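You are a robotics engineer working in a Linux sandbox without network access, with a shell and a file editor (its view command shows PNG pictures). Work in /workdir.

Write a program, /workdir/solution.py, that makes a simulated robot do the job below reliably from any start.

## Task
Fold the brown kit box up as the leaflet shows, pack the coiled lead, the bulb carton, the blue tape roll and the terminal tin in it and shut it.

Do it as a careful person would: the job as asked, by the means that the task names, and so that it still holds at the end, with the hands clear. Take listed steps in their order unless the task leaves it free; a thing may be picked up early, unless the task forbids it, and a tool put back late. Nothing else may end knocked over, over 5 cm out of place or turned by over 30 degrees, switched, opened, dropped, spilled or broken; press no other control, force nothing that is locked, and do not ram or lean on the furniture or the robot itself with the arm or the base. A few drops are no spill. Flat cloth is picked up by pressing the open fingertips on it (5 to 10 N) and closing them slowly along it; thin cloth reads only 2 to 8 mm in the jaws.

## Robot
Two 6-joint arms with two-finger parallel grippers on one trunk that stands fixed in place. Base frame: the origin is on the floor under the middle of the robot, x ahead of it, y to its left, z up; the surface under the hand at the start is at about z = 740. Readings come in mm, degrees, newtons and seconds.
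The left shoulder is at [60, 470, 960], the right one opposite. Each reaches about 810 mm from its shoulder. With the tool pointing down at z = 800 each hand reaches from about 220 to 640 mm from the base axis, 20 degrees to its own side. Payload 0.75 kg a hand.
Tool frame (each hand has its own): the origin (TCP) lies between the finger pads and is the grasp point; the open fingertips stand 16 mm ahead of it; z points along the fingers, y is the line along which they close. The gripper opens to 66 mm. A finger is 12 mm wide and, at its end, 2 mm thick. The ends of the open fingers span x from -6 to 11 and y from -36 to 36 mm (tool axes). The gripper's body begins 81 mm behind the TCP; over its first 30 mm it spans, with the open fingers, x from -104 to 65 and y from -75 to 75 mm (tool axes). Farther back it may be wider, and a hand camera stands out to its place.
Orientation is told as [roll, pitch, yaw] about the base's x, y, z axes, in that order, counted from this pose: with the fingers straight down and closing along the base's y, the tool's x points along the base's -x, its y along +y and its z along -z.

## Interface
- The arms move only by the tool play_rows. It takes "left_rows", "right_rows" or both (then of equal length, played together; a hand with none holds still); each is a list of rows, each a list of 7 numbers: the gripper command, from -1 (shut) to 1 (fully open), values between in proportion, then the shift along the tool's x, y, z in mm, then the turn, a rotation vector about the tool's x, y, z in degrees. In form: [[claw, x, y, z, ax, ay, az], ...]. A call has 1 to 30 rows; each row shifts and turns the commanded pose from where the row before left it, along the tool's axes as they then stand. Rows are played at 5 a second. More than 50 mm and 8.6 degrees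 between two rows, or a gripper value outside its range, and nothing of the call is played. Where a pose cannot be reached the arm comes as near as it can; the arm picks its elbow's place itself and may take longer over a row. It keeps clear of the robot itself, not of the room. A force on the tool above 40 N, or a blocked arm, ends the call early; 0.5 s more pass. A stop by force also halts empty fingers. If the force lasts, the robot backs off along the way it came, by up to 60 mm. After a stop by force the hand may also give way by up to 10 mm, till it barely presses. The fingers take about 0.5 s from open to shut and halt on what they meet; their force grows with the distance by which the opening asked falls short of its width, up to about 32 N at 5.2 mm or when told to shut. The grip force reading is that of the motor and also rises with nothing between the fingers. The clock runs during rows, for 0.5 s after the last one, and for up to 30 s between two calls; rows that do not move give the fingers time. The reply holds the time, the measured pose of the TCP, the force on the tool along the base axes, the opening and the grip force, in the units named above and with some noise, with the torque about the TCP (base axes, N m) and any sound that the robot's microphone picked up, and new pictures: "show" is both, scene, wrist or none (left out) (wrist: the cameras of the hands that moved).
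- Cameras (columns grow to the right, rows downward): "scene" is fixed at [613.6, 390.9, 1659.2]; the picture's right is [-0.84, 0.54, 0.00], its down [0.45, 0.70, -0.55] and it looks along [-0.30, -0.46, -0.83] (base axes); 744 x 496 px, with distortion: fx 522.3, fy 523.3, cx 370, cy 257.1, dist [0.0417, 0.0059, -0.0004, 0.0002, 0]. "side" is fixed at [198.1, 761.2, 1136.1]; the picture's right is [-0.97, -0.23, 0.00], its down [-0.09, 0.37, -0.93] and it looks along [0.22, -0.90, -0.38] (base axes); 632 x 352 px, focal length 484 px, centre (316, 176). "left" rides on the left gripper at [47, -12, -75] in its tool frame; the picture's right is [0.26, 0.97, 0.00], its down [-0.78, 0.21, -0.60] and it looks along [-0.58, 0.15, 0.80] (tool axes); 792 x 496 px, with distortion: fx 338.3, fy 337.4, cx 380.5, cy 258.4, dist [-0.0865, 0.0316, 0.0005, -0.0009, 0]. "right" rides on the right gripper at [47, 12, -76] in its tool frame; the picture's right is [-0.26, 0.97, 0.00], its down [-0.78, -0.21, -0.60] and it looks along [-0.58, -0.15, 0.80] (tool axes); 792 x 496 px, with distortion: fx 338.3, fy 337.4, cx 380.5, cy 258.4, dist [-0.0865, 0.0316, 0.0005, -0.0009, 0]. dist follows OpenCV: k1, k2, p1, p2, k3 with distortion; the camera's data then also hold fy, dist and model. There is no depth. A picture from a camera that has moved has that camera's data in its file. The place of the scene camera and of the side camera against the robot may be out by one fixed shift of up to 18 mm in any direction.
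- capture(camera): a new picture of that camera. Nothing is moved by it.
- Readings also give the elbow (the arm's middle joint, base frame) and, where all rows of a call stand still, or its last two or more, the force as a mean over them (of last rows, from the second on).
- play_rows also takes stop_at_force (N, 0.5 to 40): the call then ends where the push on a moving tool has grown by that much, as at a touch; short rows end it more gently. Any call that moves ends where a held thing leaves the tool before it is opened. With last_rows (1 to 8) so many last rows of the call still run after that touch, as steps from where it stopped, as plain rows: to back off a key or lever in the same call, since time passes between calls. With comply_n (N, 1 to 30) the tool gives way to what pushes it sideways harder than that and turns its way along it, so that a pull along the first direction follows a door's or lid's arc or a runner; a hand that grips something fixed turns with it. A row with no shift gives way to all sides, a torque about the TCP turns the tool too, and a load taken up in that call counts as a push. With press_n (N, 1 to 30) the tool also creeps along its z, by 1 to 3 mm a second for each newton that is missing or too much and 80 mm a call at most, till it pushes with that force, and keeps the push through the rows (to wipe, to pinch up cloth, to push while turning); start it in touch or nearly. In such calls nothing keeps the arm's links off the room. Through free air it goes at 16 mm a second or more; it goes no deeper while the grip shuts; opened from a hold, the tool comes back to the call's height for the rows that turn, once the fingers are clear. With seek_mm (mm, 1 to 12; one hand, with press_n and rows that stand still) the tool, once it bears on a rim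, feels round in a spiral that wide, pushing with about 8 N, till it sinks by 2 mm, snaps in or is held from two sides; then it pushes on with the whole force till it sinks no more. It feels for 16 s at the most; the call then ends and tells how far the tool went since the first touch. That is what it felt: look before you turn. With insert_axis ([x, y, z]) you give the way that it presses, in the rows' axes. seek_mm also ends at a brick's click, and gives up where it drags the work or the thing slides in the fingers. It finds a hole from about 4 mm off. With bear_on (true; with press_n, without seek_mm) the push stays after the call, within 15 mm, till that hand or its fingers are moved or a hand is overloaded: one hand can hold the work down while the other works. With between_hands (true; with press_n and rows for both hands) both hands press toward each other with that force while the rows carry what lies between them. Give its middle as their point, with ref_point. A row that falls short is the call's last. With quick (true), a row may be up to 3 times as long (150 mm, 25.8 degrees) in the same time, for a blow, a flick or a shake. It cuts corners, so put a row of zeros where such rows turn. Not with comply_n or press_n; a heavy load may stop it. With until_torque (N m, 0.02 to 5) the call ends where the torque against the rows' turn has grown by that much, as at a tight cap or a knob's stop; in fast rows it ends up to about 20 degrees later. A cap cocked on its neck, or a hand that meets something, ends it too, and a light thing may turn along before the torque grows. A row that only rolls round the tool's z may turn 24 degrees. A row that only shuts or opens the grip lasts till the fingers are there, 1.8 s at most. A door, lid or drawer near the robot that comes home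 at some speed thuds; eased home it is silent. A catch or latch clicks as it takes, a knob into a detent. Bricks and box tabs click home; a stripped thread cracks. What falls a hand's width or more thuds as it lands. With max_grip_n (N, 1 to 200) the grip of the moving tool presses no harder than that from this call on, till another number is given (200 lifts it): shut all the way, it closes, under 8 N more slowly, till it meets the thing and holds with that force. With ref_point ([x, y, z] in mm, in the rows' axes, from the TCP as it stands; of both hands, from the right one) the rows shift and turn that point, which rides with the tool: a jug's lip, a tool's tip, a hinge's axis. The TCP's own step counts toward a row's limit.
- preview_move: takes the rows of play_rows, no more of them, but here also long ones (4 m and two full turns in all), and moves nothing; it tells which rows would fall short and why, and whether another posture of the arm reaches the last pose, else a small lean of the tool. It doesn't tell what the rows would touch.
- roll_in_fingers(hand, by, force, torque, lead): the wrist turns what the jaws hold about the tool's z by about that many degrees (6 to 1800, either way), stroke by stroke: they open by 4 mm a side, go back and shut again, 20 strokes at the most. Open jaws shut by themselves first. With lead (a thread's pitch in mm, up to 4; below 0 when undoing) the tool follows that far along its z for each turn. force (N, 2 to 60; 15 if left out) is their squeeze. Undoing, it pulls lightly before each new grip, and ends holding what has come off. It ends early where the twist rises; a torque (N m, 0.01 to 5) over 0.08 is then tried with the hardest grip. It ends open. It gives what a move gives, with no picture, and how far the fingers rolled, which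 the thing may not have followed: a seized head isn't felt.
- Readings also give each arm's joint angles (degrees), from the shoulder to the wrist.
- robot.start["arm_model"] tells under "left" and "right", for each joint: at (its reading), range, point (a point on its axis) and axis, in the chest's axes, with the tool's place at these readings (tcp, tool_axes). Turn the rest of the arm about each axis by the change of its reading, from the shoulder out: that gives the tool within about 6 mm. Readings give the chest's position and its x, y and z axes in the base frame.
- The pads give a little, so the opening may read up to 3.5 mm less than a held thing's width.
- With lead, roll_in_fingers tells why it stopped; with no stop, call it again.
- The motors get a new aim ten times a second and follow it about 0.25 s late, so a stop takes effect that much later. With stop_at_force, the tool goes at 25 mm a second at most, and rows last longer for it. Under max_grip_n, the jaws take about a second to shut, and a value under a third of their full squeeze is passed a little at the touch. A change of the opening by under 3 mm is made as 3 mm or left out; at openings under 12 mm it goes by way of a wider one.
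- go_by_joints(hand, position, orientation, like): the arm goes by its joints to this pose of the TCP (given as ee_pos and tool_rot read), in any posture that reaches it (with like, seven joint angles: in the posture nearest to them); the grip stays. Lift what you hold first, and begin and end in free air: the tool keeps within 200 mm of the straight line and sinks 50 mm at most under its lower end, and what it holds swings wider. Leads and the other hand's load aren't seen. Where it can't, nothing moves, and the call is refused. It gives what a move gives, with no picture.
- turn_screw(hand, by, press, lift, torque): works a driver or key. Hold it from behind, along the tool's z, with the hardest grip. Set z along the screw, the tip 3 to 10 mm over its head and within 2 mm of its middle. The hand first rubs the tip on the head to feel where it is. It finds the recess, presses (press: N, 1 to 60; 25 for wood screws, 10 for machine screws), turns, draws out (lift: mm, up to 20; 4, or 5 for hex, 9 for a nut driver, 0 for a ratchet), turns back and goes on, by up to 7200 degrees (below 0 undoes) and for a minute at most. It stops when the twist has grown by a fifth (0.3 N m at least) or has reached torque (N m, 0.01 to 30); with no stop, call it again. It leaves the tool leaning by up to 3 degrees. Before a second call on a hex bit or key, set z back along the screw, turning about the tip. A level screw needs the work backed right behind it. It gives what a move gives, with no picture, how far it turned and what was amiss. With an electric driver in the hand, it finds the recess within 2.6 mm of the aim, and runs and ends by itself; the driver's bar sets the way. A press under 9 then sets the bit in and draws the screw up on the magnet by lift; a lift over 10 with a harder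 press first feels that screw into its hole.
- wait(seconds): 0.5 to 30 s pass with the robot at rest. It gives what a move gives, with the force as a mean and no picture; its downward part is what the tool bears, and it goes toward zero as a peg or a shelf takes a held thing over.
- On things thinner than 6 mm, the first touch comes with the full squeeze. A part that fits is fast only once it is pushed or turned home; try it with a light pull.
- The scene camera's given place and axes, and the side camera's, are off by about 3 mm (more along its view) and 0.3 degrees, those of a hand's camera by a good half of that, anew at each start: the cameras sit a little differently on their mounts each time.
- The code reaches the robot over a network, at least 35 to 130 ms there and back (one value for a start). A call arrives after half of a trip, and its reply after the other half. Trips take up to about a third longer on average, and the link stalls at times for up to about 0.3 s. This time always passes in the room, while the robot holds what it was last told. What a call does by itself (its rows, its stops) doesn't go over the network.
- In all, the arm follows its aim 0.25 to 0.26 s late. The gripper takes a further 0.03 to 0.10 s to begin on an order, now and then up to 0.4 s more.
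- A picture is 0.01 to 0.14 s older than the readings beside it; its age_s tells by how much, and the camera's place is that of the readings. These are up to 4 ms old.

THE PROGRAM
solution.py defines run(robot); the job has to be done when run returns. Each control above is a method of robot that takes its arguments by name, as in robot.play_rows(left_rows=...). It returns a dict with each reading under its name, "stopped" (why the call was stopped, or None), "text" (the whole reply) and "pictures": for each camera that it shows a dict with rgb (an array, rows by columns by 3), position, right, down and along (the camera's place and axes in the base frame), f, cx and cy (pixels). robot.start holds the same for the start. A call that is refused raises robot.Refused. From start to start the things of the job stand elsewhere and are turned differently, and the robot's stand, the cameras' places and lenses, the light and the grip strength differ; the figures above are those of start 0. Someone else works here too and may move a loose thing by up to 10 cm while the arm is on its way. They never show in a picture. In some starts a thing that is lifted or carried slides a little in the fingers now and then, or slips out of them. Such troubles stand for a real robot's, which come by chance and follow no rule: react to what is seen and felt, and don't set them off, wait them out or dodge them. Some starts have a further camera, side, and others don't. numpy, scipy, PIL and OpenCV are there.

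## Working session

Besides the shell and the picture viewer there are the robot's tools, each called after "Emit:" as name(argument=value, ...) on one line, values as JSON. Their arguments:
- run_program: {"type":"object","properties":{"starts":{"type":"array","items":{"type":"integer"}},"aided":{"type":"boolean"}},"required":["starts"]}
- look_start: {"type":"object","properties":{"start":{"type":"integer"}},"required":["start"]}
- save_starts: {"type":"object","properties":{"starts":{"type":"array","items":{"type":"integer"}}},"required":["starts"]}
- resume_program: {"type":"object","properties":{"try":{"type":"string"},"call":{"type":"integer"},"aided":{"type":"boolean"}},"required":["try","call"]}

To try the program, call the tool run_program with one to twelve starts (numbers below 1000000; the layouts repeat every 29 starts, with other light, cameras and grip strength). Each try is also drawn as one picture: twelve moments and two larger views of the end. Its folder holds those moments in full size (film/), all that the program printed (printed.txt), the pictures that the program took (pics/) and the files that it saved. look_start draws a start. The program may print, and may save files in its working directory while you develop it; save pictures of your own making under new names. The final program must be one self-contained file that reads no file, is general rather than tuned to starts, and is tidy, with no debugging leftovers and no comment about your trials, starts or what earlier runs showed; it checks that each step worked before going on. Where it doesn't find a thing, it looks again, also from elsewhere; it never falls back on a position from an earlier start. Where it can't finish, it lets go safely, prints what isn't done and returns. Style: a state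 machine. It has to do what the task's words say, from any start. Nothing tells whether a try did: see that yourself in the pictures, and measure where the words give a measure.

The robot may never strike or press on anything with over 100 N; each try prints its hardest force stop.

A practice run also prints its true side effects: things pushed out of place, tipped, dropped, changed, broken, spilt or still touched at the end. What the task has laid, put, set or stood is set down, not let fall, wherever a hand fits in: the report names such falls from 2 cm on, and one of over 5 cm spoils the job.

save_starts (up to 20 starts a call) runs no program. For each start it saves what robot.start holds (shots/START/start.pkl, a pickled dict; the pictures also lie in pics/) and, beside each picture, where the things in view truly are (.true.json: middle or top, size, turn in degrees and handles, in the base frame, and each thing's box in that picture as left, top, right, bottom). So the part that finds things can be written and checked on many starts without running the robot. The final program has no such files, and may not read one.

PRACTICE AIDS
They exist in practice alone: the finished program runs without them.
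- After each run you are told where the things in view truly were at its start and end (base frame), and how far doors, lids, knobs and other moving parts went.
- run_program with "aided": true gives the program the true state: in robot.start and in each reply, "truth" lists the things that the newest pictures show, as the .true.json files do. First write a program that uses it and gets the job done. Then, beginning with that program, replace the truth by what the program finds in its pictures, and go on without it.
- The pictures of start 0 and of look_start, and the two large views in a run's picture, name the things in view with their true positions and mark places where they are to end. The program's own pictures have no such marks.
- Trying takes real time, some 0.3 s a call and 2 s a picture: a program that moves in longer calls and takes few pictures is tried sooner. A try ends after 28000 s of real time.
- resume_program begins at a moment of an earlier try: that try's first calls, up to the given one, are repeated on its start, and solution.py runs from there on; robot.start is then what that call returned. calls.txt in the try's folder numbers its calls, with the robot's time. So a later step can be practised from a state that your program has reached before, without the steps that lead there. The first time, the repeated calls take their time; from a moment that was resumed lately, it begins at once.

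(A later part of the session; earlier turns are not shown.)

View /workdir/runs/071_start144/film.png

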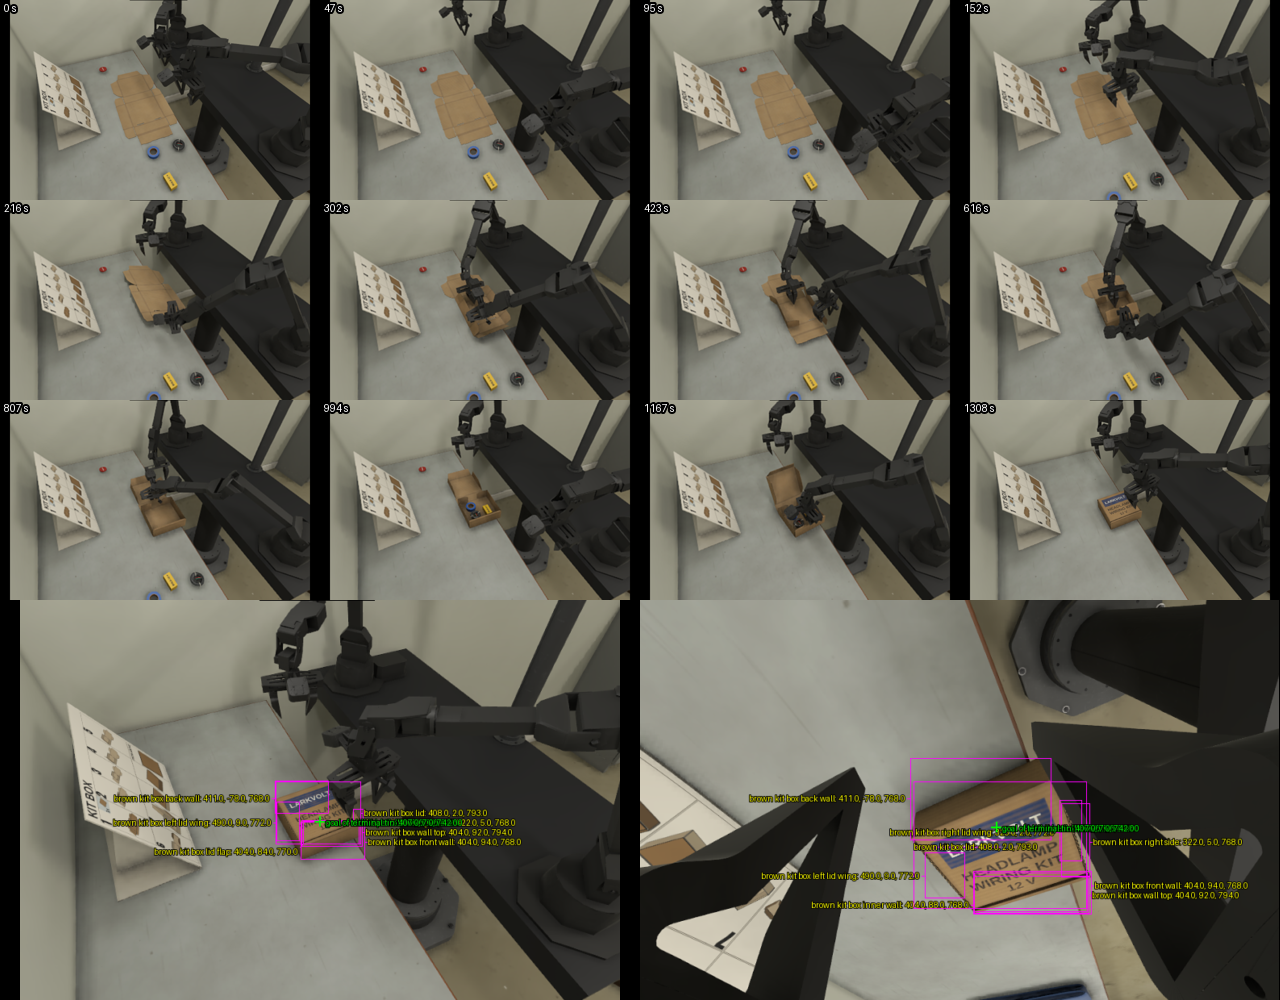

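```bash
cd /workdir/runs/071_start144; cat printed.txt; ls pics | tail -50 | tr '\n' ' '; ls film; grep -n "left the tool\|stopped" calls.txt | head; sed -n 1,3p calls.txt | cut -c1-200
```

```text
pack the terminal tin: stopped in row 5 (right hand): the held thing left the tool; the commanded pose is now the measured one
shut the box: the box has slid away
416_right.json 416_right.png 420_left.json 420_left.png 422_right.json 422_right.png 427_left.json 427_left.png 438_left.json 438_left.png 445_left.json 445_left.png 459_left.json 459_left.png 464_left.json 464_left.png 483_left.json 483_left.png 488_right.json 488_right.png 501_left.json 501_left.png 503_right.json 503_right.png 511_right.json 511_right.png 529_right.json 529_right.png 531_left.json 531_left.png 534_right.json 534_right.png 575_left.json 575_left.png 580_left.json 580_left.png 582_right.json 582_right.png 595_right.json 595_right.png 599_left.json 599_left.png 601_right.json 601_right.png 620_left.json 620_left.png 651_left.json 651_left.png 653_right.json 653_right.png 00_0s.png
01_47s.png
02_95s.png
03_152s.png
04_216s.png
05_302s.png
06_423s.png
07_616s.png
08_807s.png
09_994s.png
10_1167s.png
11_1308s.png
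1 4.2 s play_rows
2 4.2 s capture
3 8.8 s play_rows
```

```bash
cd /workdir/runs/071_start144; python3 - <<'EOF'
import cv2,numpy as np
fs=['pics/488_right.png','pics/501_left.png','pics/503_right.png','pics/511_right.png','pics/529_right.png','pics/531_left.png','pics/534_right.png','pics/575_left.png','pics/580_left.png']
ims=[]
for f in fs:
    im=cv2.resize(cv2.imread(f),(528,330)); cv2.putText(im,f[5:],(5,20),0,0.6,(0,255,255),2); ims.append(im)
cv2.imwrite('/tmp/m.png',np.vstack([np.hstack(ims[i:i+3]) for i in (0,3,6)]))
EOF
sed -n '425,480p' calls.txt | tr '\n' ';' | sed 's/play_rows/p/g'
```

```text
425 946.6 s p;426 947.4 s p;427 948.5 s p;428 949.7 s p;429 951.7 s p;430 953.0 s p;431 953.1 s capture;432 958.5 s p;433 962.6 s p;434 963.4 s p;435 964.1 s p;436 964.2 s capture;437 965.4 s p;438 966.1 s p;439 966.9 s p;440 967.6 s p;441 969.2 s p;442 972.4 s p;443 973.9 s p;444 975.5 s wait;445 976.8 s p;446 978.8 s p;447 979.9 s p;448 984.1 s p;449 984.1 s capture;450 988.3 s p;451 988.4 s capture;452 993.7 s p;453 998.0 s p;454 998.8 s p;455 999.5 s p;456 1000.3 s p;457 1001.0 s p;458 1001.1 s capture;459 1002.3 s p;460 1003.0 s p;461 1003.8 s p;462 1004.5 s p;463 1005.4 s p;464 1006.2 s p;465 1007.7 s p;466 1010.9 s p;467 1017.4 s p;468 1018.2 s p;469 1020.0 s p;470 1020.7 s p;471 1021.5 s p;472 1022.6 s p;473 1024.0 s p;474 1026.0 s p;475 1027.3 s p;476 1027.3 s capture;477 1031.5 s p;478 1031.6 s capture;479 1038.2 s p;480 1040.1 s p;
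```

View /tmp/m.png

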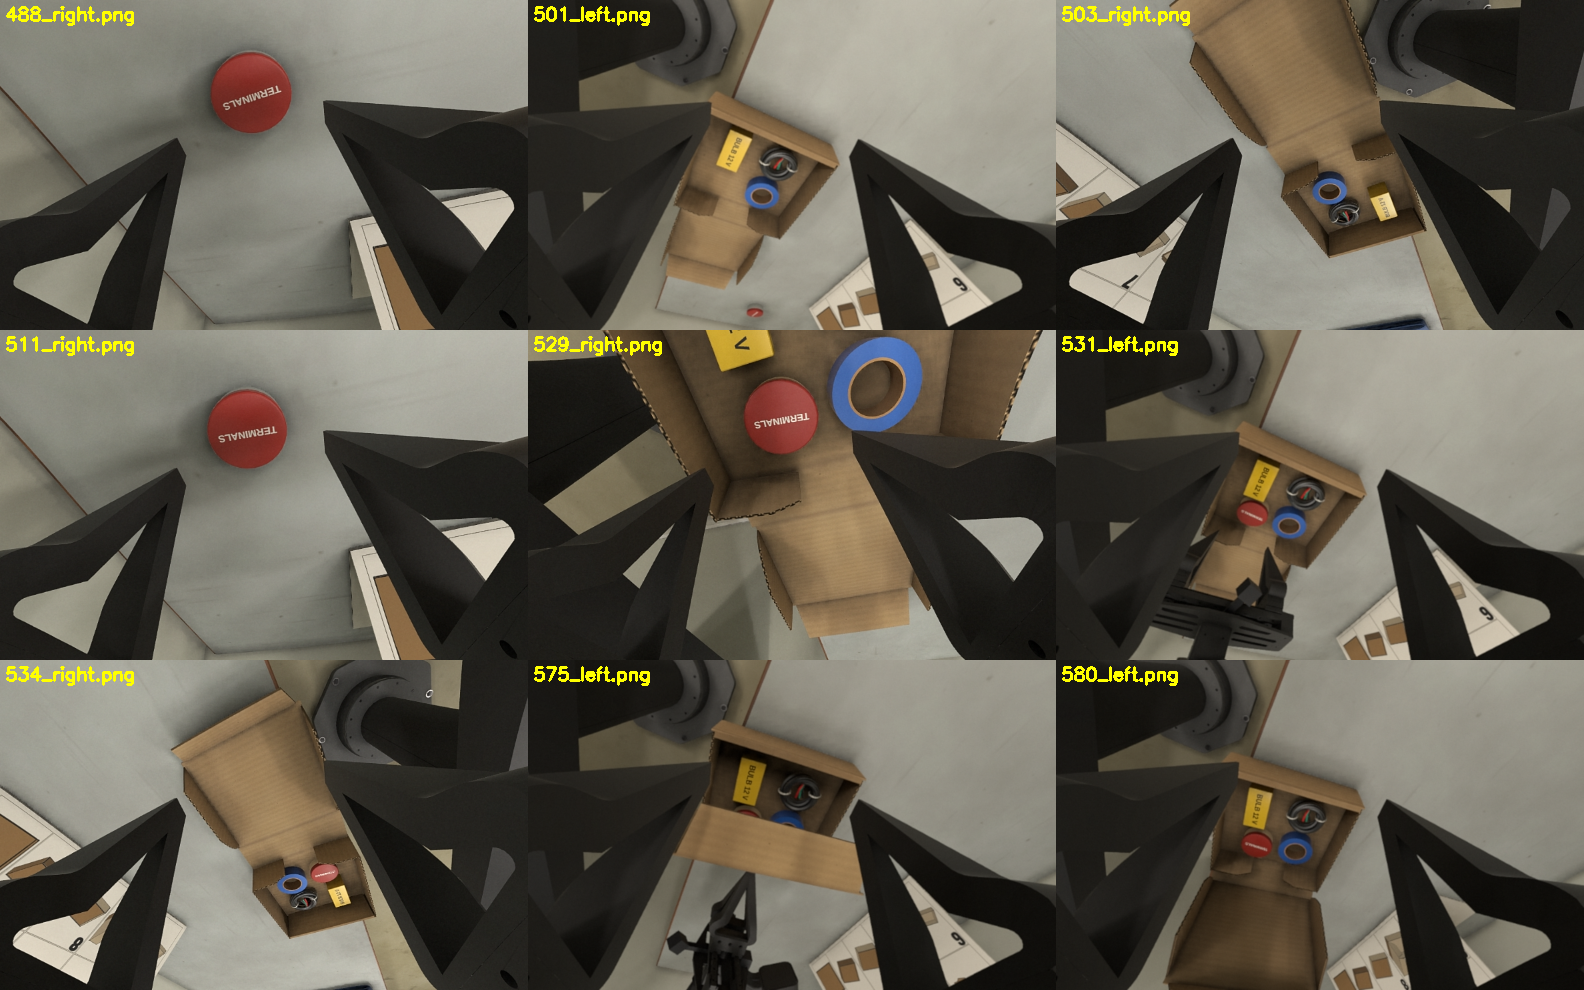

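```bash
cd /workdir/runs/071_start144; python3 - <<'EOF'
import cv2,numpy as np
fs=['pics/620_left.png','pics/651_left.png']
cv2.imwrite('/tmp/m.png',np.hstack([cv2.resize(cv2.imread(f),(475,298)) for f in fs]))
EOF
```

```text
(no output)
```

View /tmp/m.png

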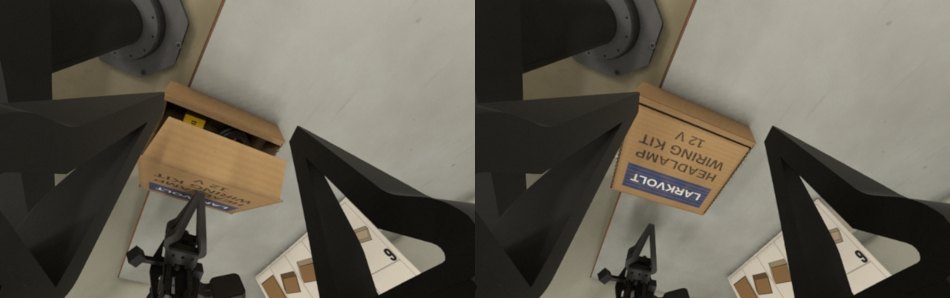

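Emit:
run_program(starts=[116,117,118,119,120,121,122,123,124,125,126,127])

```text
start 116: the program ran to its end; ended at 738 s after 332 calls; force stops 0; side effects: none; picture: runs/072_start116/film.png
truly, at the start (base frame, mm): brown kit box middle [415.0, -107.0, 741.0], turned 154.0 degrees; coiled lead middle [426.0, 163.0, 750.0], turned -48.0 degrees; brown kit box inside top [415.0, -108.0, 742.0], turned 154.0 degrees; bulb carton middle [394.0, 294.0, 754.0], turned -151.0 degrees; blue tape roll middle [532.0, 172.0, 749.0], turned 97.0 degrees; terminal tin middle [427.0, -490.0, 750.0], turned -125.0 degrees; brown kit box right front ear middle [363.0, 43.0, 741.0], turned to -0.0 degrees (shut 90.0, open 0.0); brown kit box inner wall middle [489.0, 46.0, 741.0], turned to -0.0 degrees (shut 90.0, open 0.0); brown kit box wall top middle [476.0, 20.0, 741.0], turned to -0.0 degrees (shut 90.0, open 0.0); brown kit box right back ear middle [266.0, -159.0, 741.0], turned to 0.0 degrees (shut 90.0, open 0.0); brown kit box right side middle [314.0, -58.0, 741.0], turned to 0.0 degrees (shut 90.0, open 0.0); brown kit box front wall middle [464.0, -6.0, 741.0], turned to -0.0 degrees (shut 90.0, open 0.0); brown kit box back wall middle [367.0, -208.0, 741.0], turned to -0.0 degrees (shut 90.0, open 0.0); brown kit box right lid wing middle [226.0, -264.0, 741.0], turned to 0.0 degrees (shut 90.0, open 0.0); brown kit box lid middle [320.0, -305.0, 741.0], turned to -0.0 degrees (shut 90.0, open 0.0); brown kit box left back ear middle [468.0, -256.0, 741.0], turned to 0.0 degrees (shut 90.0, open 0.0)
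truly, at the end (base frame, mm): brown kit box middle [386.0, 4.0, 741.0], turned -174.0 degrees; coiled lead middle [526.0, 390.0, 750.0], turned -15.0 degrees; brown kit box inside top [386.0, 3.0, 743.0], turned -174.0 degrees; bulb carton middle [437.0, 379.0, 754.0], turned -136.0 degrees; blue tape roll middle [580.0, 317.0, 749.0], turned 113.0 degrees; terminal tin middle [427.0, -490.0, 750.0], turned -125.0 degrees; brown kit box lid flap middle [419.0, -317.0, 741.0], turned to 0.0 degrees (shut 90.0, open 0.0); brown kit box right lid wing middle [307.0, -228.0, 741.0], turned to 0.3 degrees (shut 90.0, open 0.0); brown kit box lid middle [409.0, -214.0, 741.0], turned to 0.1 degrees (shut 90.0, open 0.0); brown kit box inner wall middle [369.0, 172.0, 752.0], turned to -1.5 degrees (shut 90.0, open 0.0); brown kit box wall top middle [372.0, 144.0, 745.0], turned to 14.8 degrees (shut 90.0, open 0.0); brown kit box right back ear middle [304.0, -115.0, 767.0], turned to -14.5 degrees (shut 90.0, open 0.0); brown kit box left lid wing middle [511.0, -208.0, 742.0], turned to 1.0 degrees (shut 90.0, open 0.0); brown kit box right front ear middle [281.0, 105.0, 767.0], turned to -14.5 degrees (shut 90.0, open 0.0); brown kit box front wall middle [375.0, 115.0, 742.0], turned to 2.6 degrees (shut 90.0, open 0.0); brown kit box left front ear middle [466.0, 124.0, 767.0], turned to -9.2 degrees (shut 90.0, open 0.0)
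truly, parts that move: brown kit box right front ear turns from 90 (shut) to 0 (open) degrees: -0 at the start, -31.7 to 1.5 on the way, -14.5 at the end; brown kit box inner wall turns from 90 (shut) to 0 (open) degrees: -0 at the start, -3.8 to 2.1 on the way, -1.5 at the end; brown kit box wall top turns from 90 (shut) to 0 (open) degrees: -0 at the start, -0.3 to 56.2 on the way, 14.8 at the end; brown kit box right back ear turns from 90 (shut) to 0 (open) degrees: 0 at the start, -31.6 to 0 on the way, -14.5 at the end; brown kit box right side turns from 90 (shut) to 0 (open) degrees: 0 at the start, -11.8 to 149 on the way, 88.1 at the end; brown kit box front wall turns from 90 (shut) to 0 (open) degrees: -0 at the start, -0.1 to 8.3 on the way, 2.6 at the end; brown kit box back wall turns from 90 (shut) to 0 (open) degrees: -0 at the start, -0.4 to 4.7 on the way, -0.2 at the end; brown kit box right lid wing turns from 90 (shut) to 0 (open) degrees: 0 at the start, 0 to 0.3 on the way, 0.3 at the end
fold the front ears in: an ear has caught on the flat wall
fold the front ears in: an ear has caught on the flat wall
fold the front ears in: an ear has caught on the flat wall
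fold the front ears in: an ear has caught on the flat wall
fold the front ears in: an ear has caught on the flat wall
Not done: fold the front ears in; fold the back ears in; roll the front wall in; raise the far wing; raise the near wing; raise the flap; stand the wings up; pack the coiled lead; pack the bulb carton; pack the blue tape roll; pack the terminal tin; lift the lid; shut the box

start 117: the program ran to its end; ended at 1367 s after 660 calls; force stops 0; side effects: none; picture: runs/072_start117/film.png
truly, at the start (base frame, mm): brown kit box middle [471.0, -14.0, 741.0], turned 171.0 degrees; coiled lead middle [480.0, 296.0, 750.0], turned -116.0 degrees; brown kit box inside top [471.0, -15.0, 742.0], turned 171.0 degrees; bulb carton middle [702.0, 255.0, 754.0], turned 148.0 degrees; blue tape roll middle [596.0, 220.0, 749.0], turned -6.0 degrees; terminal tin middle [361.0, -446.0, 750.0], turned -57.0 degrees; brown kit box right front ear middle [378.0, 115.0, 741.0], turned to -0.0 degrees (shut 90.0, open 0.0); brown kit box inner wall middle [498.0, 154.0, 741.0], turned to -0.0 degrees (shut 90.0, open 0.0); brown kit box wall top middle [493.0, 126.0, 741.0], turned to -0.0 degrees (shut 90.0, open 0.0); brown kit box right back ear middle [343.0, -106.0, 741.0], turned to 0.0 degrees (shut 90.0, open 0.0); brown kit box front wall middle [489.0, 97.0, 741.0], turned to -0.0 degrees (shut 90.0, open 0.0); brown kit box right side middle [360.0, 4.0, 741.0], turned to -0.0 degrees (shut 90.0, open 0.0); brown kit box right lid wing middle [334.0, -218.0, 741.0], turned to 0.0 degrees (shut 90.0, open 0.0); brown kit box back wall middle [453.0, -124.0, 741.0], turned to -0.0 degrees (shut 90.0, open 0.0); brown kit box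 left front ear middle [600.0, 79.0, 741.0], turned to -0.0 degrees (shut 90.0, open 0.0); brown kit box lid middle [436.0, -230.0, 741.0], turned to 0.0 degrees (shut 90.0, open 0.0)
truly, at the end (base frame, mm): brown kit box middle [385.0, 4.0, 741.0], turned -180.0 degrees; coiled lead middle [417.0, 31.0, 753.0], turned 178.0 degrees; brown kit box inside top [385.0, 3.0, 742.0], turned -180.0 degrees; bulb carton middle [345.0, 33.0, 756.0], turned 90.0 degrees; blue tape roll middle [417.0, -32.0, 752.0], turned 109.0 degrees; terminal tin middle [350.0, -42.0, 753.0], turned -152.0 degrees; brown kit box wall top middle [385.0, 87.0, 794.0], turned to 84.3 degrees (shut 90.0, open 0.0); brown kit box front wall middle [385.0, 90.0, 768.0], turned to 89.5 degrees (shut 90.0, open 0.0); brown kit box right front ear middle [328.0, 87.0, 768.0], turned to 89.6 degrees (shut 90.0, open 0.0); brown kit box inner wall middle [385.0, 84.0, 768.0], turned to 94.8 degrees (shut 90.0, open 0.0); brown kit box lid flap middle [385.0, 80.0, 768.0], turned to 86.4 degrees (shut 90.0, open 0.0); brown kit box left front ear middle [442.0, 87.0, 768.0], turned to 89.6 degrees (shut 90.0, open 0.0); brown kit box back wall middle [386.0, -82.0, 768.0], turned to 87.7 degrees (shut 90.0, open 0.0); brown kit box lid middle [385.0, -2.0, 792.0], turned to 93.5 degrees (shut 90.0, open 0.0); brown kit box left back ear middle [443.0, -78.0, 768.0], turned to 89.5 degrees (shut 90.0, open 0.0); brown kit box right lid wing middle [302.0, 1.0, 771.0], turned to 88.0 degrees (shut 90.0, open 0.0)
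truly, parts that move: brown kit box right front ear turns from 90 (shut) to 0 (open) degrees: -0 at the start, -27.7 to 138 on the way, 89.6 at the end; brown kit box inner wall turns from 90 (shut) to 0 (open) degrees: -0 at the start, -2.7 to 97.3 on the way, 94.8 at the end; brown kit box wall top turns from 90 (shut) to 0 (open) degrees: -0 at the start, -0.6 to 99.6 on the way, 84.3 at the end; brown kit box right back ear turns from 90 (shut) to 0 (open) degrees: 0 at the start, -27.7 to 146.2 on the way, 89.5 at the end; brown kit box front wall turns from 90 (shut) to 0 (open) degrees: -0 at the start, -1.4 to 90.6 on the way, 89.5 at the end; brown kit box right side turns from 90 (shut) to 0 (open) degrees: -0 at the start, -9.2 to 147.8 on the way, 89.7 at the end; brown kit box right lid wing turns from 90 (shut) to 0 (open) degrees: 0 at the start, 0 to 147.4 on the way, 88 at the end; brown kit box back wall turns from 90 (shut) to 0 (open) degrees: -0 at the start, -1.3 to 90.5 on the way, 87.7 at the end
fold the front ears in: an ear has caught on the flat wall

start 118: the program ran to its end; ended at 1304 s after 605 calls; force stops 0; side effects: none; picture: runs/072_start118/film.png
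truly, at the start (base frame, mm): brown kit box middle [471.0, -1.0, 741.0], turned -170.0 degrees; coiled lead middle [353.0, 231.0, 750.0], turned 61.0 degrees; brown kit box inside top [471.0, -2.0, 742.0], turned -170.0 degrees; bulb carton middle [546.0, 299.0, 754.0], turned 90.0 degrees; blue tape roll middle [651.0, 183.0, 749.0], turned -3.0 degrees; terminal tin middle [384.0, -410.0, 750.0], turned 160.0 degrees; brown kit box inner wall middle [442.0, 166.0, 741.0], turned to -0.0 degrees (shut 90.0, open 0.0); brown kit box wall top middle [447.0, 138.0, 741.0], turned to -0.0 degrees (shut 90.0, open 0.0); brown kit box right front ear middle [341.0, 90.0, 741.0], turned to -0.0 degrees (shut 90.0, open 0.0); brown kit box front wall middle [452.0, 110.0, 741.0], turned to -0.0 degrees (shut 90.0, open 0.0); brown kit box left front ear middle [562.0, 129.0, 741.0], turned to -0.0 degrees (shut 90.0, open 0.0); brown kit box right side middle [360.0, -20.0, 741.0], turned to -0.0 degrees (shut 90.0, open 0.0); brown kit box right back ear middle [380.0, -130.0, 741.0], turned to 0.0 degrees (shut 90.0, open 0.0); brown kit box left side middle [582.0, 19.0, 741.0], turned to -0.0 degrees (shut 90.0, open 0.0); brown kit box right lid wing middle [409.0, -238.0, 741.0], turned to 0.0 degrees (shut 90.0, open 0.0); brown kit box back wall middle [491.0, -111.0, 741.0], turned to -0.0 degrees (shut 90.0, open 0.0)
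truly, at the end (base frame, mm): brown kit box middle [384.0, 7.0, 741.0], turned 180.0 degrees; coiled lead middle [417.0, 37.0, 753.0], turned 12.0 degrees; brown kit box inside top [384.0, 5.0, 742.0], turned 180.0 degrees; bulb carton middle [344.0, 40.0, 756.0], turned 90.0 degrees; blue tape roll middle [414.0, -25.0, 752.0], turned -67.0 degrees; terminal tin middle [351.0, -31.0, 753.0], turned 60.0 degrees; brown kit box wall top middle [385.0, 90.0, 794.0], turned to 88.7 degrees (shut 90.0, open 0.0); brown kit box front wall middle [385.0, 93.0, 768.0], turned to 89.5 degrees (shut 90.0, open 0.0); brown kit box lid flap middle [385.0, 83.0, 771.0], turned to 86.0 degrees (shut 90.0, open 0.0); brown kit box right front ear middle [328.0, 90.0, 768.0], turned to 89.6 degrees (shut 90.0, open 0.0); brown kit box inner wall middle [385.0, 87.0, 768.0], turned to 91.8 degrees (shut 90.0, open 0.0); brown kit box left front ear middle [442.0, 89.0, 768.0], turned to 89.6 degrees (shut 90.0, open 0.0); brown kit box lid middle [384.0, 0.0, 793.0], turned to 92.5 degrees (shut 90.0, open 0.0); brown kit box back wall middle [384.0, -80.0, 768.0], turned to 87.7 degrees (shut 90.0, open 0.0); brown kit box right back ear middle [326.0, -76.0, 768.0], turned to 89.5 degrees (shut 90.0, open 0.0); brown kit box right lid wing middle [303.0, 4.0, 773.0], turned to 91.0 degrees (shut 90.0, open 0.0)
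truly, parts that move: brown kit box inner wall turns from 90 (shut) to 0 (open) degrees: -0 at the start, -3.6 to 108.1 on the way, 91.8 at the end; brown kit box wall top turns from 90 (shut) to 0 (open) degrees: -0 at the start, -0.3 to 98.3 on the way, 88.7 at the end; brown kit box right front ear turns from 90 (shut) to 0 (open) degrees: -0 at the start, -27.8 to 140.3 on the way, 89.6 at the end; brown kit box front wall turns from 90 (shut) to 0 (open) degrees: -0 at the start, -0.5 to 90.5 on the way, 89.5 at the end; brown kit box left front ear turns from 90 (shut) to 0 (open) degrees: -0 at the start, -65.3 to 140.8 on the way, 89.6 at the end; brown kit box right side turns from 90 (shut) to 0 (open) degrees: -0 at the start, -9.9 to 148.6 on the way, 89.3 at the end; brown kit box right back ear turns from 90 (shut) to 0 (open) degrees: 0 at the start, -27.8 to 141.8 on the way, 89.5 at the end; brown kit box left side turns from 90 (shut) to 0 (open) degrees: -0 at the start, -0 to 159 on the way, 89.7 at the end

start 119: the program ran to its end; ended at 1415 s after 667 calls; force stops 0; side effects: none; picture: runs/072_start119/film.png
truly, at the start (base frame, mm): brown kit box middle [457.0, -152.0, 741.0], turned 161.0 degrees; coiled lead middle [378.0, 222.0, 750.0], turned 139.0 degrees; brown kit box inside top [457.0, -154.0, 742.0], turned 161.0 degrees; bulb carton middle [564.0, 109.0, 754.0], turned 42.0 degrees; blue tape roll middle [566.0, 266.0, 749.0], turned 18.0 degrees; terminal tin middle [413.0, -578.0, 750.0], turned 66.0 degrees; folded blue t-shirt middle [472.0, 688.0, 769.0], turned -89.0 degrees; folded blue t-shirt middle [479.0, 691.0, 749.0], turned -91.0 degrees; brown kit box right back ear middle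 [315.0, -221.0, 741.0], turned to 0.0 degrees (shut 90.0, open 0.0); brown kit box back wall middle [421.0, -258.0, 741.0], turned to -0.0 degrees (shut 90.0, open 0.0); brown kit box right side middle [350.0, -116.0, 741.0], turned to -0.0 degrees (shut 90.0, open 0.0); brown kit box right lid wing middle [287.0, -330.0, 741.0], turned to 0.0 degrees (shut 90.0, open 0.0); brown kit box lid middle [386.0, -360.0, 741.0], turned to 0.0 degrees (shut 90.0, open 0.0); brown kit box left back ear middle [527.0, -294.0, 741.0], turned to 0.0 degrees (shut 90.0, open 0.0); brown kit box right front ear middle [387.0, -10.0, 741.0], turned to -0.0 degrees (shut 90.0, open 0.0); brown kit box left side middle [564.0, -189.0, 741.0], turned to -0.0 degrees (shut 90.0, open 0.0)
truly, at the end (base frame, mm): brown kit box middle [381.0, 1.0, 741.0], turned -179.0 degrees; coiled lead middle [410.0, 32.0, 753.0], turned 89.0 degrees; brown kit box inside top [381.0, 0.0, 742.0], turned -179.0 degrees; bulb carton middle [341.0, 30.0, 756.0], turned -89.0 degrees; blue tape roll middle [411.0, -31.0, 752.0], turned 129.0 degrees; terminal tin middle [348.0, -38.0, 753.0], turned -7.0 degrees; brown kit box wall top middle [379.0, 84.0, 794.0], turned to 86.8 degrees (shut 90.0, open 0.0); brown kit box lid flap middle [379.0, 78.0, 774.0], turned to 87.2 degrees (shut 90.0, open 0.0); brown kit box front wall middle [379.0, 87.0, 768.0], turned to 89.5 degrees (shut 90.0, open 0.0); brown kit box right front ear middle [322.0, 83.0, 768.0], turned to 89.6 degrees (shut 90.0, open 0.0); brown kit box inner wall middle [379.0, 81.0, 768.0], turned to 93.6 degrees (shut 90.0, open 0.0); brown kit box left front ear middle [436.0, 85.0, 768.0], turned to 89.6 degrees (shut 90.0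, open 0.0); brown kit box lid middle [381.0, -5.0, 795.0], turned to 91.4 degrees (shut 90.0, open 0.0); brown kit box back wall middle [382.0, -85.0, 768.0], turned to 87.9 degrees (shut 90.0, open 0.0); brown kit box right back ear middle [324.0, -83.0, 768.0], turned to 89.5 degrees (shut 90.0, open 0.0); brown kit box right lid wing middle [299.0, -2.0, 774.0], turned to 91.0 degrees (shut 90.0, open 0.0)
truly, parts that move: brown kit box right back ear turns from 90 (shut) to 0 (open) degrees: 0 at the start, -27.7 to 137.9 on the way, 89.5 at the end; brown kit box back wall turns from 90 (shut) to 0 (open) degrees: -0 at the start, -1.5 to 90.4 on the way, 87.9 at the end; brown kit box right side turns from 90 (shut) to 0 (open) degrees: -0 at the start, -6.9 to 148.2 on the way, 89.2 at the end; brown kit box right lid wing turns from 90 (shut) to 0 (open) degrees: 0 at the start, 0 to 152.9 on the way, 91 at the end; brown kit box lid turns from 90 (shut) to 0 (open) degrees: 0 at the start, -3.6 to 91.4 on the way, 91.4 at the end; brown kit box left back ear turns from 90 (shut) to 0 (open) degrees: 0 at the start, -32.7 to 148.2 on the way, 89.5 at the end; brown kit box right front ear turns from 90 (shut) to 0 (open) degrees: -0 at the start, -27.7 to 139.7 on the way, 89.6 at the end; brown kit box left side turns from 90 (shut) to 0 (open) degrees: -0 at the start, -0 to 149.4 on the way, 89.7 at the end
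make room: the blue tape roll has been moved
raise the near wing: stopped in row 12 (right hand): the held thing left the tool; the commanded pose is now the measured one

start 120: the program ran to its end; ended at 1365 s after 614 calls; force stops 0; side effects: none; picture: runs/072_start120/film.png
truly, at the start (base frame, mm): brown kit box middle [439.0, -18.0, 741.0], turned -154.0 degrees; coiled lead middle [308.0, 256.0, 750.0], turned -167.0 degrees; brown kit box inside top [440.0, -20.0, 742.0], turned -154.0 degrees; bulb carton middle [441.0, 376.0, 754.0], turned 66.0 degrees; blue tape roll middle [447.0, 253.0, 749.0], turned -61.0 degrees; terminal tin middle [448.0, -512.0, 750.0], turned 6.0 degrees; brown kit box right back ear middle [386.0, -167.0, 741.0], turned to 0.0 degrees (shut 90.0, open 0.0); brown kit box right side middle [338.0, -67.0, 741.0], turned to -0.0 degrees (shut 90.0, open 0.0); brown kit box back wall middle [488.0, -119.0, 741.0], turned to -0.0 degrees (shut 90.0, open 0.0); brown kit box right lid wing middle [443.0, -264.0, 741.0], turned to 0.0 degrees (shut 90.0, open 0.0); brown kit box lid middle [534.0, -216.0, 741.0], turned to 0.0 degrees (shut 90.0, open 0.0); brown kit box right front ear middle [290.0, 34.0, 741.0], turned to -0.0 degrees (shut 90.0, open 0.0); brown kit box left back ear middle [589.0, -70.0, 741.0], turned to 0.0 degrees (shut 90.0, open 0.0); brown kit box front wall middle [391.0, 83.0, 741.0], turned to -0.0 degrees (shut 90.0, open 0.0); brown kit box left side middle [541.0, 30.0, 741.0], turned to -0.0 degrees (shut 90.0, open 0.0); brown kit box inner wall middle [366.0, 135.0, 741.0], turned to -0.0 degrees (shut 90.0, open 0.0)
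truly, at the end (base frame, mm): brown kit box middle [380.0, 1.0, 741.0], turned -179.0 degrees; coiled lead middle [409.0, 32.0, 753.0], turned 146.0 degrees; brown kit box inside top [380.0, 0.0, 742.0], turned -179.0 degrees; bulb carton middle [341.0, 28.0, 756.0], turned -90.0 degrees; blue tape roll middle [412.0, -34.0, 752.0], turned 59.0 degrees; terminal tin middle [346.0, -38.0, 753.0], turned -77.0 degrees; brown kit box wall top middle [379.0, 84.0, 794.0], turned to 88.5 degrees (shut 90.0, open 0.0); brown kit box lid flap middle [379.0, 77.0, 774.0], turned to 86.8 degrees (shut 90.0, open 0.0); brown kit box front wall middle [379.0, 87.0, 768.0], turned to 89.5 degrees (shut 90.0, open 0.0); brown kit box inner wall middle [379.0, 81.0, 768.0], turned to 91.9 degrees (shut 90.0, open 0.0); brown kit box left front ear middle [436.0, 84.0, 768.0], turned to 89.6 degrees (shut 90.0, open 0.0); brown kit box lid middle [380.0, -5.0, 795.0], turned to 91.7 degrees (shut 90.0, open 0.0); brown kit box back wall middle [381.0, -86.0, 768.0], turned to 87.6 degrees (shut 90.0, open 0.0); brown kit box right back ear middle [323.0, -83.0, 768.0], turned to 89.5 degrees (shut 90.0, open 0.0); brown kit box right lid wing middle [298.0, -2.0, 774.0], turned to 89.3 degrees (shut 90.0, open 0.0); brown kit box left back ear middle [439.0, -81.0, 768.0], turned to 89.5 degrees (shut 90.0, open 0.0)
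truly, parts that move: brown kit box right back ear turns from 90 (shut) to 0 (open) degrees: 0 at the start, -30.7 to 142.8 on the way, 89.5 at the end; brown kit box right side turns from 90 (shut) to 0 (open) degrees: -0 at the start, -11.5 to 148.8 on the way, 89.5 at the end; brown kit box back wall turns from 90 (shut) to 0 (open) degrees: -0 at the start, -1.7 to 90.1 on the way, 87.6 at the end; brown kit box right lid wing turns from 90 (shut) to 0 (open) degrees: 0 at the start, 0 to 150.1 on the way, 89.3 at the end; brown kit box lid turns from 90 (shut) to 0 (open) degrees: 0 at the start, -0.8 to 91.7 on the way, 91.7 at the end; brown kit box right front ear turns from 90 (shut) to 0 (open) degrees: -0 at the start, -30.8 to 138.8 on the way, 89.6 at the end; brown kit box left back ear turns from 90 (shut) to 0 (open) degrees: 0 at the start, -69.4 to 146.9 on the way, 89.5 at the end; brown kit box front wall turns from 90 (shut) to 0 (open) degrees: -0 at the start, -0.1 to 90.6 on the way, 89.5 at the end
fold the front ears in: an ear has caught on the flat wall

start 121: the program ran to its end; ended at 318 s after 139 calls; force stops 0; side effects: none; picture: runs/072_start121/film.png
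truly, at the start (base frame, mm): brown kit box middle [413.0, 9.0, 741.0], turned 179.0 degrees; coiled lead middle [277.0, 240.0, 750.0], turned 178.0 degrees; brown kit box inside top [413.0, 8.0, 742.0], turned 179.0 degrees; bulb carton middle [526.0, 295.0, 754.0], turned -119.0 degrees; blue tape roll middle [603.0, 184.0, 749.0], turned 116.0 degrees; terminal tin middle [328.0, -432.0, 750.0], turned 172.0 degrees; brown kit box inner wall middle [416.0, 179.0, 741.0], turned to -0.0 degrees (shut 90.0, open 0.0); brown kit box wall top middle [415.0, 150.0, 741.0], turned to -0.0 degrees (shut 90.0, open 0.0); brown kit box front wall middle [415.0, 121.0, 741.0], turned to -0.0 degrees (shut 90.0, open 0.0); brown kit box right front ear middle [302.0, 123.0, 741.0], turned to -0.0 degrees (shut 90.0, open 0.0); brown kit box left front ear middle [527.0, 119.0, 741.0], turned to -0.0 degrees (shut 90.0, open 0.0); brown kit box right back ear middle [299.0, -100.0, 741.0], turned to 0.0 degrees (shut 90.0, open 0.0); brown kit box right side middle [300.0, 11.0, 741.0], turned to -0.0 degrees (shut 90.0, open 0.0); brown kit box back wall middle [411.0, -103.0, 741.0], turned to -0.0 degrees (shut 90.0, open 0.0); brown kit box right lid wing middle [307.0, -212.0, 741.0], turned to 0.0 degrees (shut 90.0, open 0.0); brown kit box lid middle [409.0, -210.0, 741.0], turned to 0.0 degrees (shut 90.0, open 0.0)
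truly, at the end (base frame, mm): brown kit box middle [413.0, 9.0, 741.0], turned 179.0 degrees; coiled lead middle [351.0, 410.0, 750.0], turned -147.0 degrees; brown kit box inside top [413.0, 8.0, 742.0], turned 179.0 degrees; bulb carton middle [470.0, 341.0, 754.0], turned -117.0 degrees; blue tape roll middle [650.0, 251.0, 749.0], turned 117.0 degrees; terminal tin middle [328.0, -432.0, 750.0], turned 172.0 degrees; brown kit box lid flap middle [408.0, -313.0, 741.0], turned to 0.0 degrees (shut 90.0, open 0.0); brown kit box right lid wing middle [307.0, -212.0, 741.0], turned to 0.0 degrees (shut 90.0, open 0.0); brown kit box lid middle [409.0, -210.0, 741.0], turned to 0.0 degrees (shut 90.0, open 0.0); brown kit box inner wall middle [416.0, 179.0, 741.0], turned to -0.0 degrees (shut 90.0, open 0.0); brown kit box left lid wing middle [512.0, -216.0, 741.0], turned to 0.0 degrees (shut 90.0, open 0.0); brown kit box wall top middle [415.0, 150.0, 741.0], turned to -0.0 degrees (shut 90.0, open 0.0); brown kit box right front ear middle [302.0, 123.0, 741.0], turned to -0.0 degrees (shut 90.0, open 0.0); brown kit box front wall middle [415.0, 121.0, 741.0], turned to -0.0 degrees (shut 90.0, open 0.0); folded blue t-shirt middle [472.0, 688.0, 769.0], turned -89.0 degrees; brown kit box right back ear middle [299.0, -100.0, 741.0], turned to 0.0 degrees (shut 90.0, open 0.0)
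truly, parts that move: brown kit box inner wall turns from 90 (shut) to 0 (open) degrees: -0 at the start, -0 to -0 on the way, -0 at the end; brown kit box wall top turns from 90 (shut) to 0 (open) degrees: -0 at the start, -0 to -0 on the way, -0 at the end; brown kit box front wall turns from 90 (shut) to 0 (open) degrees: -0 at the start, -0 to -0 on the way, -0 at the end; brown kit box right front ear turns from 90 (shut) to 0 (open) degrees: -0 at the start, -0 to -0 on the way, -0 at the end; brown kit box left front ear turns from 90 (shut) to 0 (open) degrees: -0 at the start, -0 to -0 on the way, -0 at the end; brown kit box right back ear turns from 90 (shut) to 0 (open) degrees: 0 at the start, 0 to 0 on the way, 0 at the end; brown kit box right side turns from 90 (shut) to 0 (open) degrees: -0 at the start, -0 to -0 on the way, -0 at the end; brown kit box back wall turns from 90 (shut) to 0 (open) degrees: -0 at the start, -0 to -0 on the way, -0 at the end
make room: a hand can't get to [600. 189. 927.]
make room: a hand can't get to [600. 189. 927.]
make room: a hand can't get to [600. 189. 927.]
make room: a hand can't get to [600. 189. 927.]
make room: a hand can't get to [600. 189. 927.]
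Not done: make room; lay the blank over the table's edge; get hold of the blank; raise the far side; raise the near side; stand the sides up; fold the front ears in; fold the back ears in; roll the front wall in; raise the far wing; raise the near wing; raise the flap; stand the wings up; pack the coiled lead; pack the bulb carton; pack the blue tape roll; pack the terminal tin; lift the lid; shut the box

start 122: the program ran to its end; ended at 1372 s after 615 calls; force stops 0; side effects: none; picture: runs/072_start122/film.png
truly, at the start (base frame, mm): brown kit box middle [389.0, -33.0, 741.0], turned 168.0 degrees; coiled lead middle [360.0, 330.0, 750.0], turned -69.0 degrees; brown kit box inside top [389.0, -34.0, 742.0], turned 168.0 degrees; bulb carton middle [621.0, 233.0, 754.0], turned -60.0 degrees; blue tape roll middle [591.0, 149.0, 749.0], turned -4.0 degrees; terminal tin middle [387.0, -462.0, 750.0], turned 150.0 degrees; brown kit box back wall middle [365.0, -142.0, 741.0], turned to -0.0 degrees (shut 90.0, open 0.0); brown kit box right back ear middle [256.0, -118.0, 741.0], turned to 0.0 degrees (shut 90.0, open 0.0); brown kit box right side middle [279.0, -9.0, 741.0], turned to -0.0 degrees (shut 90.0, open 0.0); brown kit box left back ear middle [475.0, -166.0, 741.0], turned to 0.0 degrees (shut 90.0, open 0.0); brown kit box lid middle [342.0, -247.0, 741.0], turned to 0.0 degrees (shut 90.0, open 0.0); brown kit box left side middle [499.0, -57.0, 741.0], turned to -0.0 degrees (shut 90.0, open 0.0); brown kit box right lid wing middle [241.0, -229.0, 741.0], turned to 0.0 degrees (shut 90.0, open 0.0); brown kit box front wall middle [413.0, 77.0, 741.0], turned to -0.0 degrees (shut 90.0, open 0.0); brown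 kit box right front ear middle [303.0, 101.0, 741.0], turned to -0.0 degrees (shut 90.0, open 0.0); brown kit box left lid wing middle [442.0, -273.0, 741.0], turned to 0.0 degrees (shut 90.0, open 0.0)
truly, at the end (base frame, mm): brown kit box middle [385.0, 8.0, 741.0], turned -180.0 degrees; coiled lead middle [416.0, 33.0, 753.0], turned -130.0 degrees; brown kit box inside top [385.0, 6.0, 742.0], turned -180.0 degrees; bulb carton middle [347.0, 34.0, 756.0], turned -90.0 degrees; terminal tin middle [353.0, -34.0, 753.0], turned 60.0 degrees; brown kit box wall top middle [385.0, 91.0, 794.0], turned to 86.1 degrees (shut 90.0, open 0.0); brown kit box front wall middle [385.0, 94.0, 768.0], turned to 89.5 degrees (shut 90.0, open 0.0); brown kit box lid flap middle [385.0, 84.0, 770.0], turned to 86.8 degrees (shut 90.0, open 0.0); brown kit box right front ear middle [327.0, 90.0, 768.0], turned to 89.6 degrees (shut 90.0, open 0.0); brown kit box inner wall middle [385.0, 88.0, 768.0], turned to 94.3 degrees (shut 90.0, open 0.0); brown kit box left front ear middle [442.0, 91.0, 768.0], turned to 89.6 degrees (shut 90.0, open 0.0); brown kit box lid middle [385.0, 2.0, 793.0], turned to 91.9 degrees (shut 90.0, open 0.0); brown kit box back wall middle [386.0, -79.0, 768.0], turned to 88.6 degrees (shut 90.0, open 0.0); brown kit box right back ear middle [328.0, -76.0, 768.0], turned to 89.5 degrees (shut 90.0, open 0.0); brown kit box right lid wing middle [303.0, 5.0, 772.0], turned to 88.9 degrees (shut 90.0, open 0.0); brown kit box right side middle [299.0, 7.0, 768.0], turned to 89.3 degrees (shut 90.0, open 0.0)
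truly, parts that move: brown kit box back wall turns from 90 (shut) to 0 (open) degrees: -0 at the start, -0.8 to 89.6 on the way, 88.6 at the end; brown kit box right back ear turns from 90 (shut) to 0 (open) degrees: 0 at the start, -29.4 to 140.9 on the way, 89.5 at the end; brown kit box right side turns from 90 (shut) to 0 (open) degrees: -0 at the start, -12.7 to 148.5 on the way, 89.3 at the end; brown kit box left back ear turns from 90 (shut) to 0 (open) degrees: 0 at the start, -28.7 to 145.6 on the way, 89.5 at the end; brown kit box lid turns from 90 (shut) to 0 (open) degrees: 0 at the start, -1.9 to 91.9 on the way, 91.9 at the end; brown kit box left side turns from 90 (shut) to 0 (open) degrees: -0 at the start, -0 to 148.5 on the way, 89.5 at the end; brown kit box right lid wing turns from 90 (shut) to 0 (open) degrees: 0 at the start, 0 to 150.2 on the way, 88.9 at the end; brown kit box front wall turns from 90 (shut) to 0 (open) degrees: -0 at the start, -1.8 to 90.5 on the way, 89.5 at the end
fold the front ears in: an ear has caught on the flat wall
pack the blue tape roll: a hand can't get to [587. 317. 926.]

start 123: the program ran to its end; ended at 314 s after 168 calls; force stops 1, the hardest at 41 N; side effects: none; picture: runs/072_start123/film.png
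truly, at the start (base frame, mm): brown kit box middle [467.0, -9.0, 741.0], turned 166.0 degrees; coiled lead middle [319.0, 206.0, 750.0], turned -110.0 degrees; brown kit box inside top [467.0, -10.0, 742.0], turned 166.0 degrees; bulb carton middle [545.0, 248.0, 754.0], turned -24.0 degrees; blue tape roll middle [642.0, 240.0, 749.0], turned 16.0 degrees; terminal tin middle [501.0, -426.0, 750.0], turned -54.0 degrees; brown kit box right back ear middle [331.0, -90.0, 741.0], turned to 0.0 degrees (shut 90.0, open 0.0); brown kit box right front ear middle [384.0, 127.0, 741.0], turned to -0.0 degrees (shut 90.0, open 0.0); brown kit box right lid wing middle [314.0, -201.0, 741.0], turned to 0.0 degrees (shut 90.0, open 0.0); brown kit box back wall middle [440.0, -117.0, 741.0], turned to -0.0 degrees (shut 90.0, open 0.0); brown kit box inner wall middle [507.0, 156.0, 741.0], turned to -0.0 degrees (shut 90.0, open 0.0); brown kit box right side middle [358.0, 18.0, 741.0], turned to -0.0 degrees (shut 90.0, open 0.0); brown kit box wall top middle [501.0, 128.0, 741.0], turned to -0.0 degrees (shut 90.0, open 0.0); brown kit box front wall middle [494.0, 100.0, 741.0], turned to -0.0 degrees (shut 90.0, open 0.0); brown kit box lid middle [415.0, -222.0, 741.0], turned to 0.0 degrees (shut 90.0, open 0.0); brown kit box left back ear middle [550.0, -144.0, 741.0], turned to 0.0 degrees (shut 90.0, open 0.0)
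truly, at the end (base frame, mm): brown kit box middle [318.0, -18.0, 741.0], turned 178.0 degrees; coiled lead middle [459.0, 341.0, 750.0], turned -83.0 degrees; brown kit box inside top [318.0, -19.0, 742.0], turned 178.0 degrees; bulb carton middle [570.0, 329.0, 754.0], turned -15.0 degrees; blue tape roll middle [642.0, 240.0, 749.0], turned 16.0 degrees; terminal tin middle [501.0, -426.0, 750.0], turned -54.0 degrees; brown kit box lid flap middle [306.0, -340.0, 741.0], turned to 0.2 degrees (shut 90.0, open 0.0); brown kit box lid middle [310.0, -237.0, 741.0], turned to -0.0 degrees (shut 90.0, open 0.0); brown kit box left lid wing middle [412.0, -245.0, 741.0], turned to 0.2 degrees (shut 90.0, open 0.0); brown kit box right lid wing middle [207.0, -237.0, 741.0], turned to 0.1 degrees (shut 90.0, open 0.0); brown kit box inner wall middle [323.0, 134.0, 792.0], turned to 1.2 degrees (shut 90.0, open 0.0); brown kit box wall top middle [323.0, 115.0, 770.0], turned to 16.9 degrees (shut 90.0, open 0.0); brown kit box back wall middle [314.0, -130.0, 741.0], turned to 0.0 degrees (shut 90.0, open 0.0); brown kit box left back ear middle [426.0, -133.0, 742.0], turned to 1.2 degrees (shut 90.0, open 0.0); brown kit box front wall middle [322.0, 90.0, 755.0], turned to 30.7 degrees (shut 90.0, open 0.0); brown kit box right back ear middle [201.0, -125.0, 741.0], turned to 0.3 degrees (shut 90.0, open 0.0)
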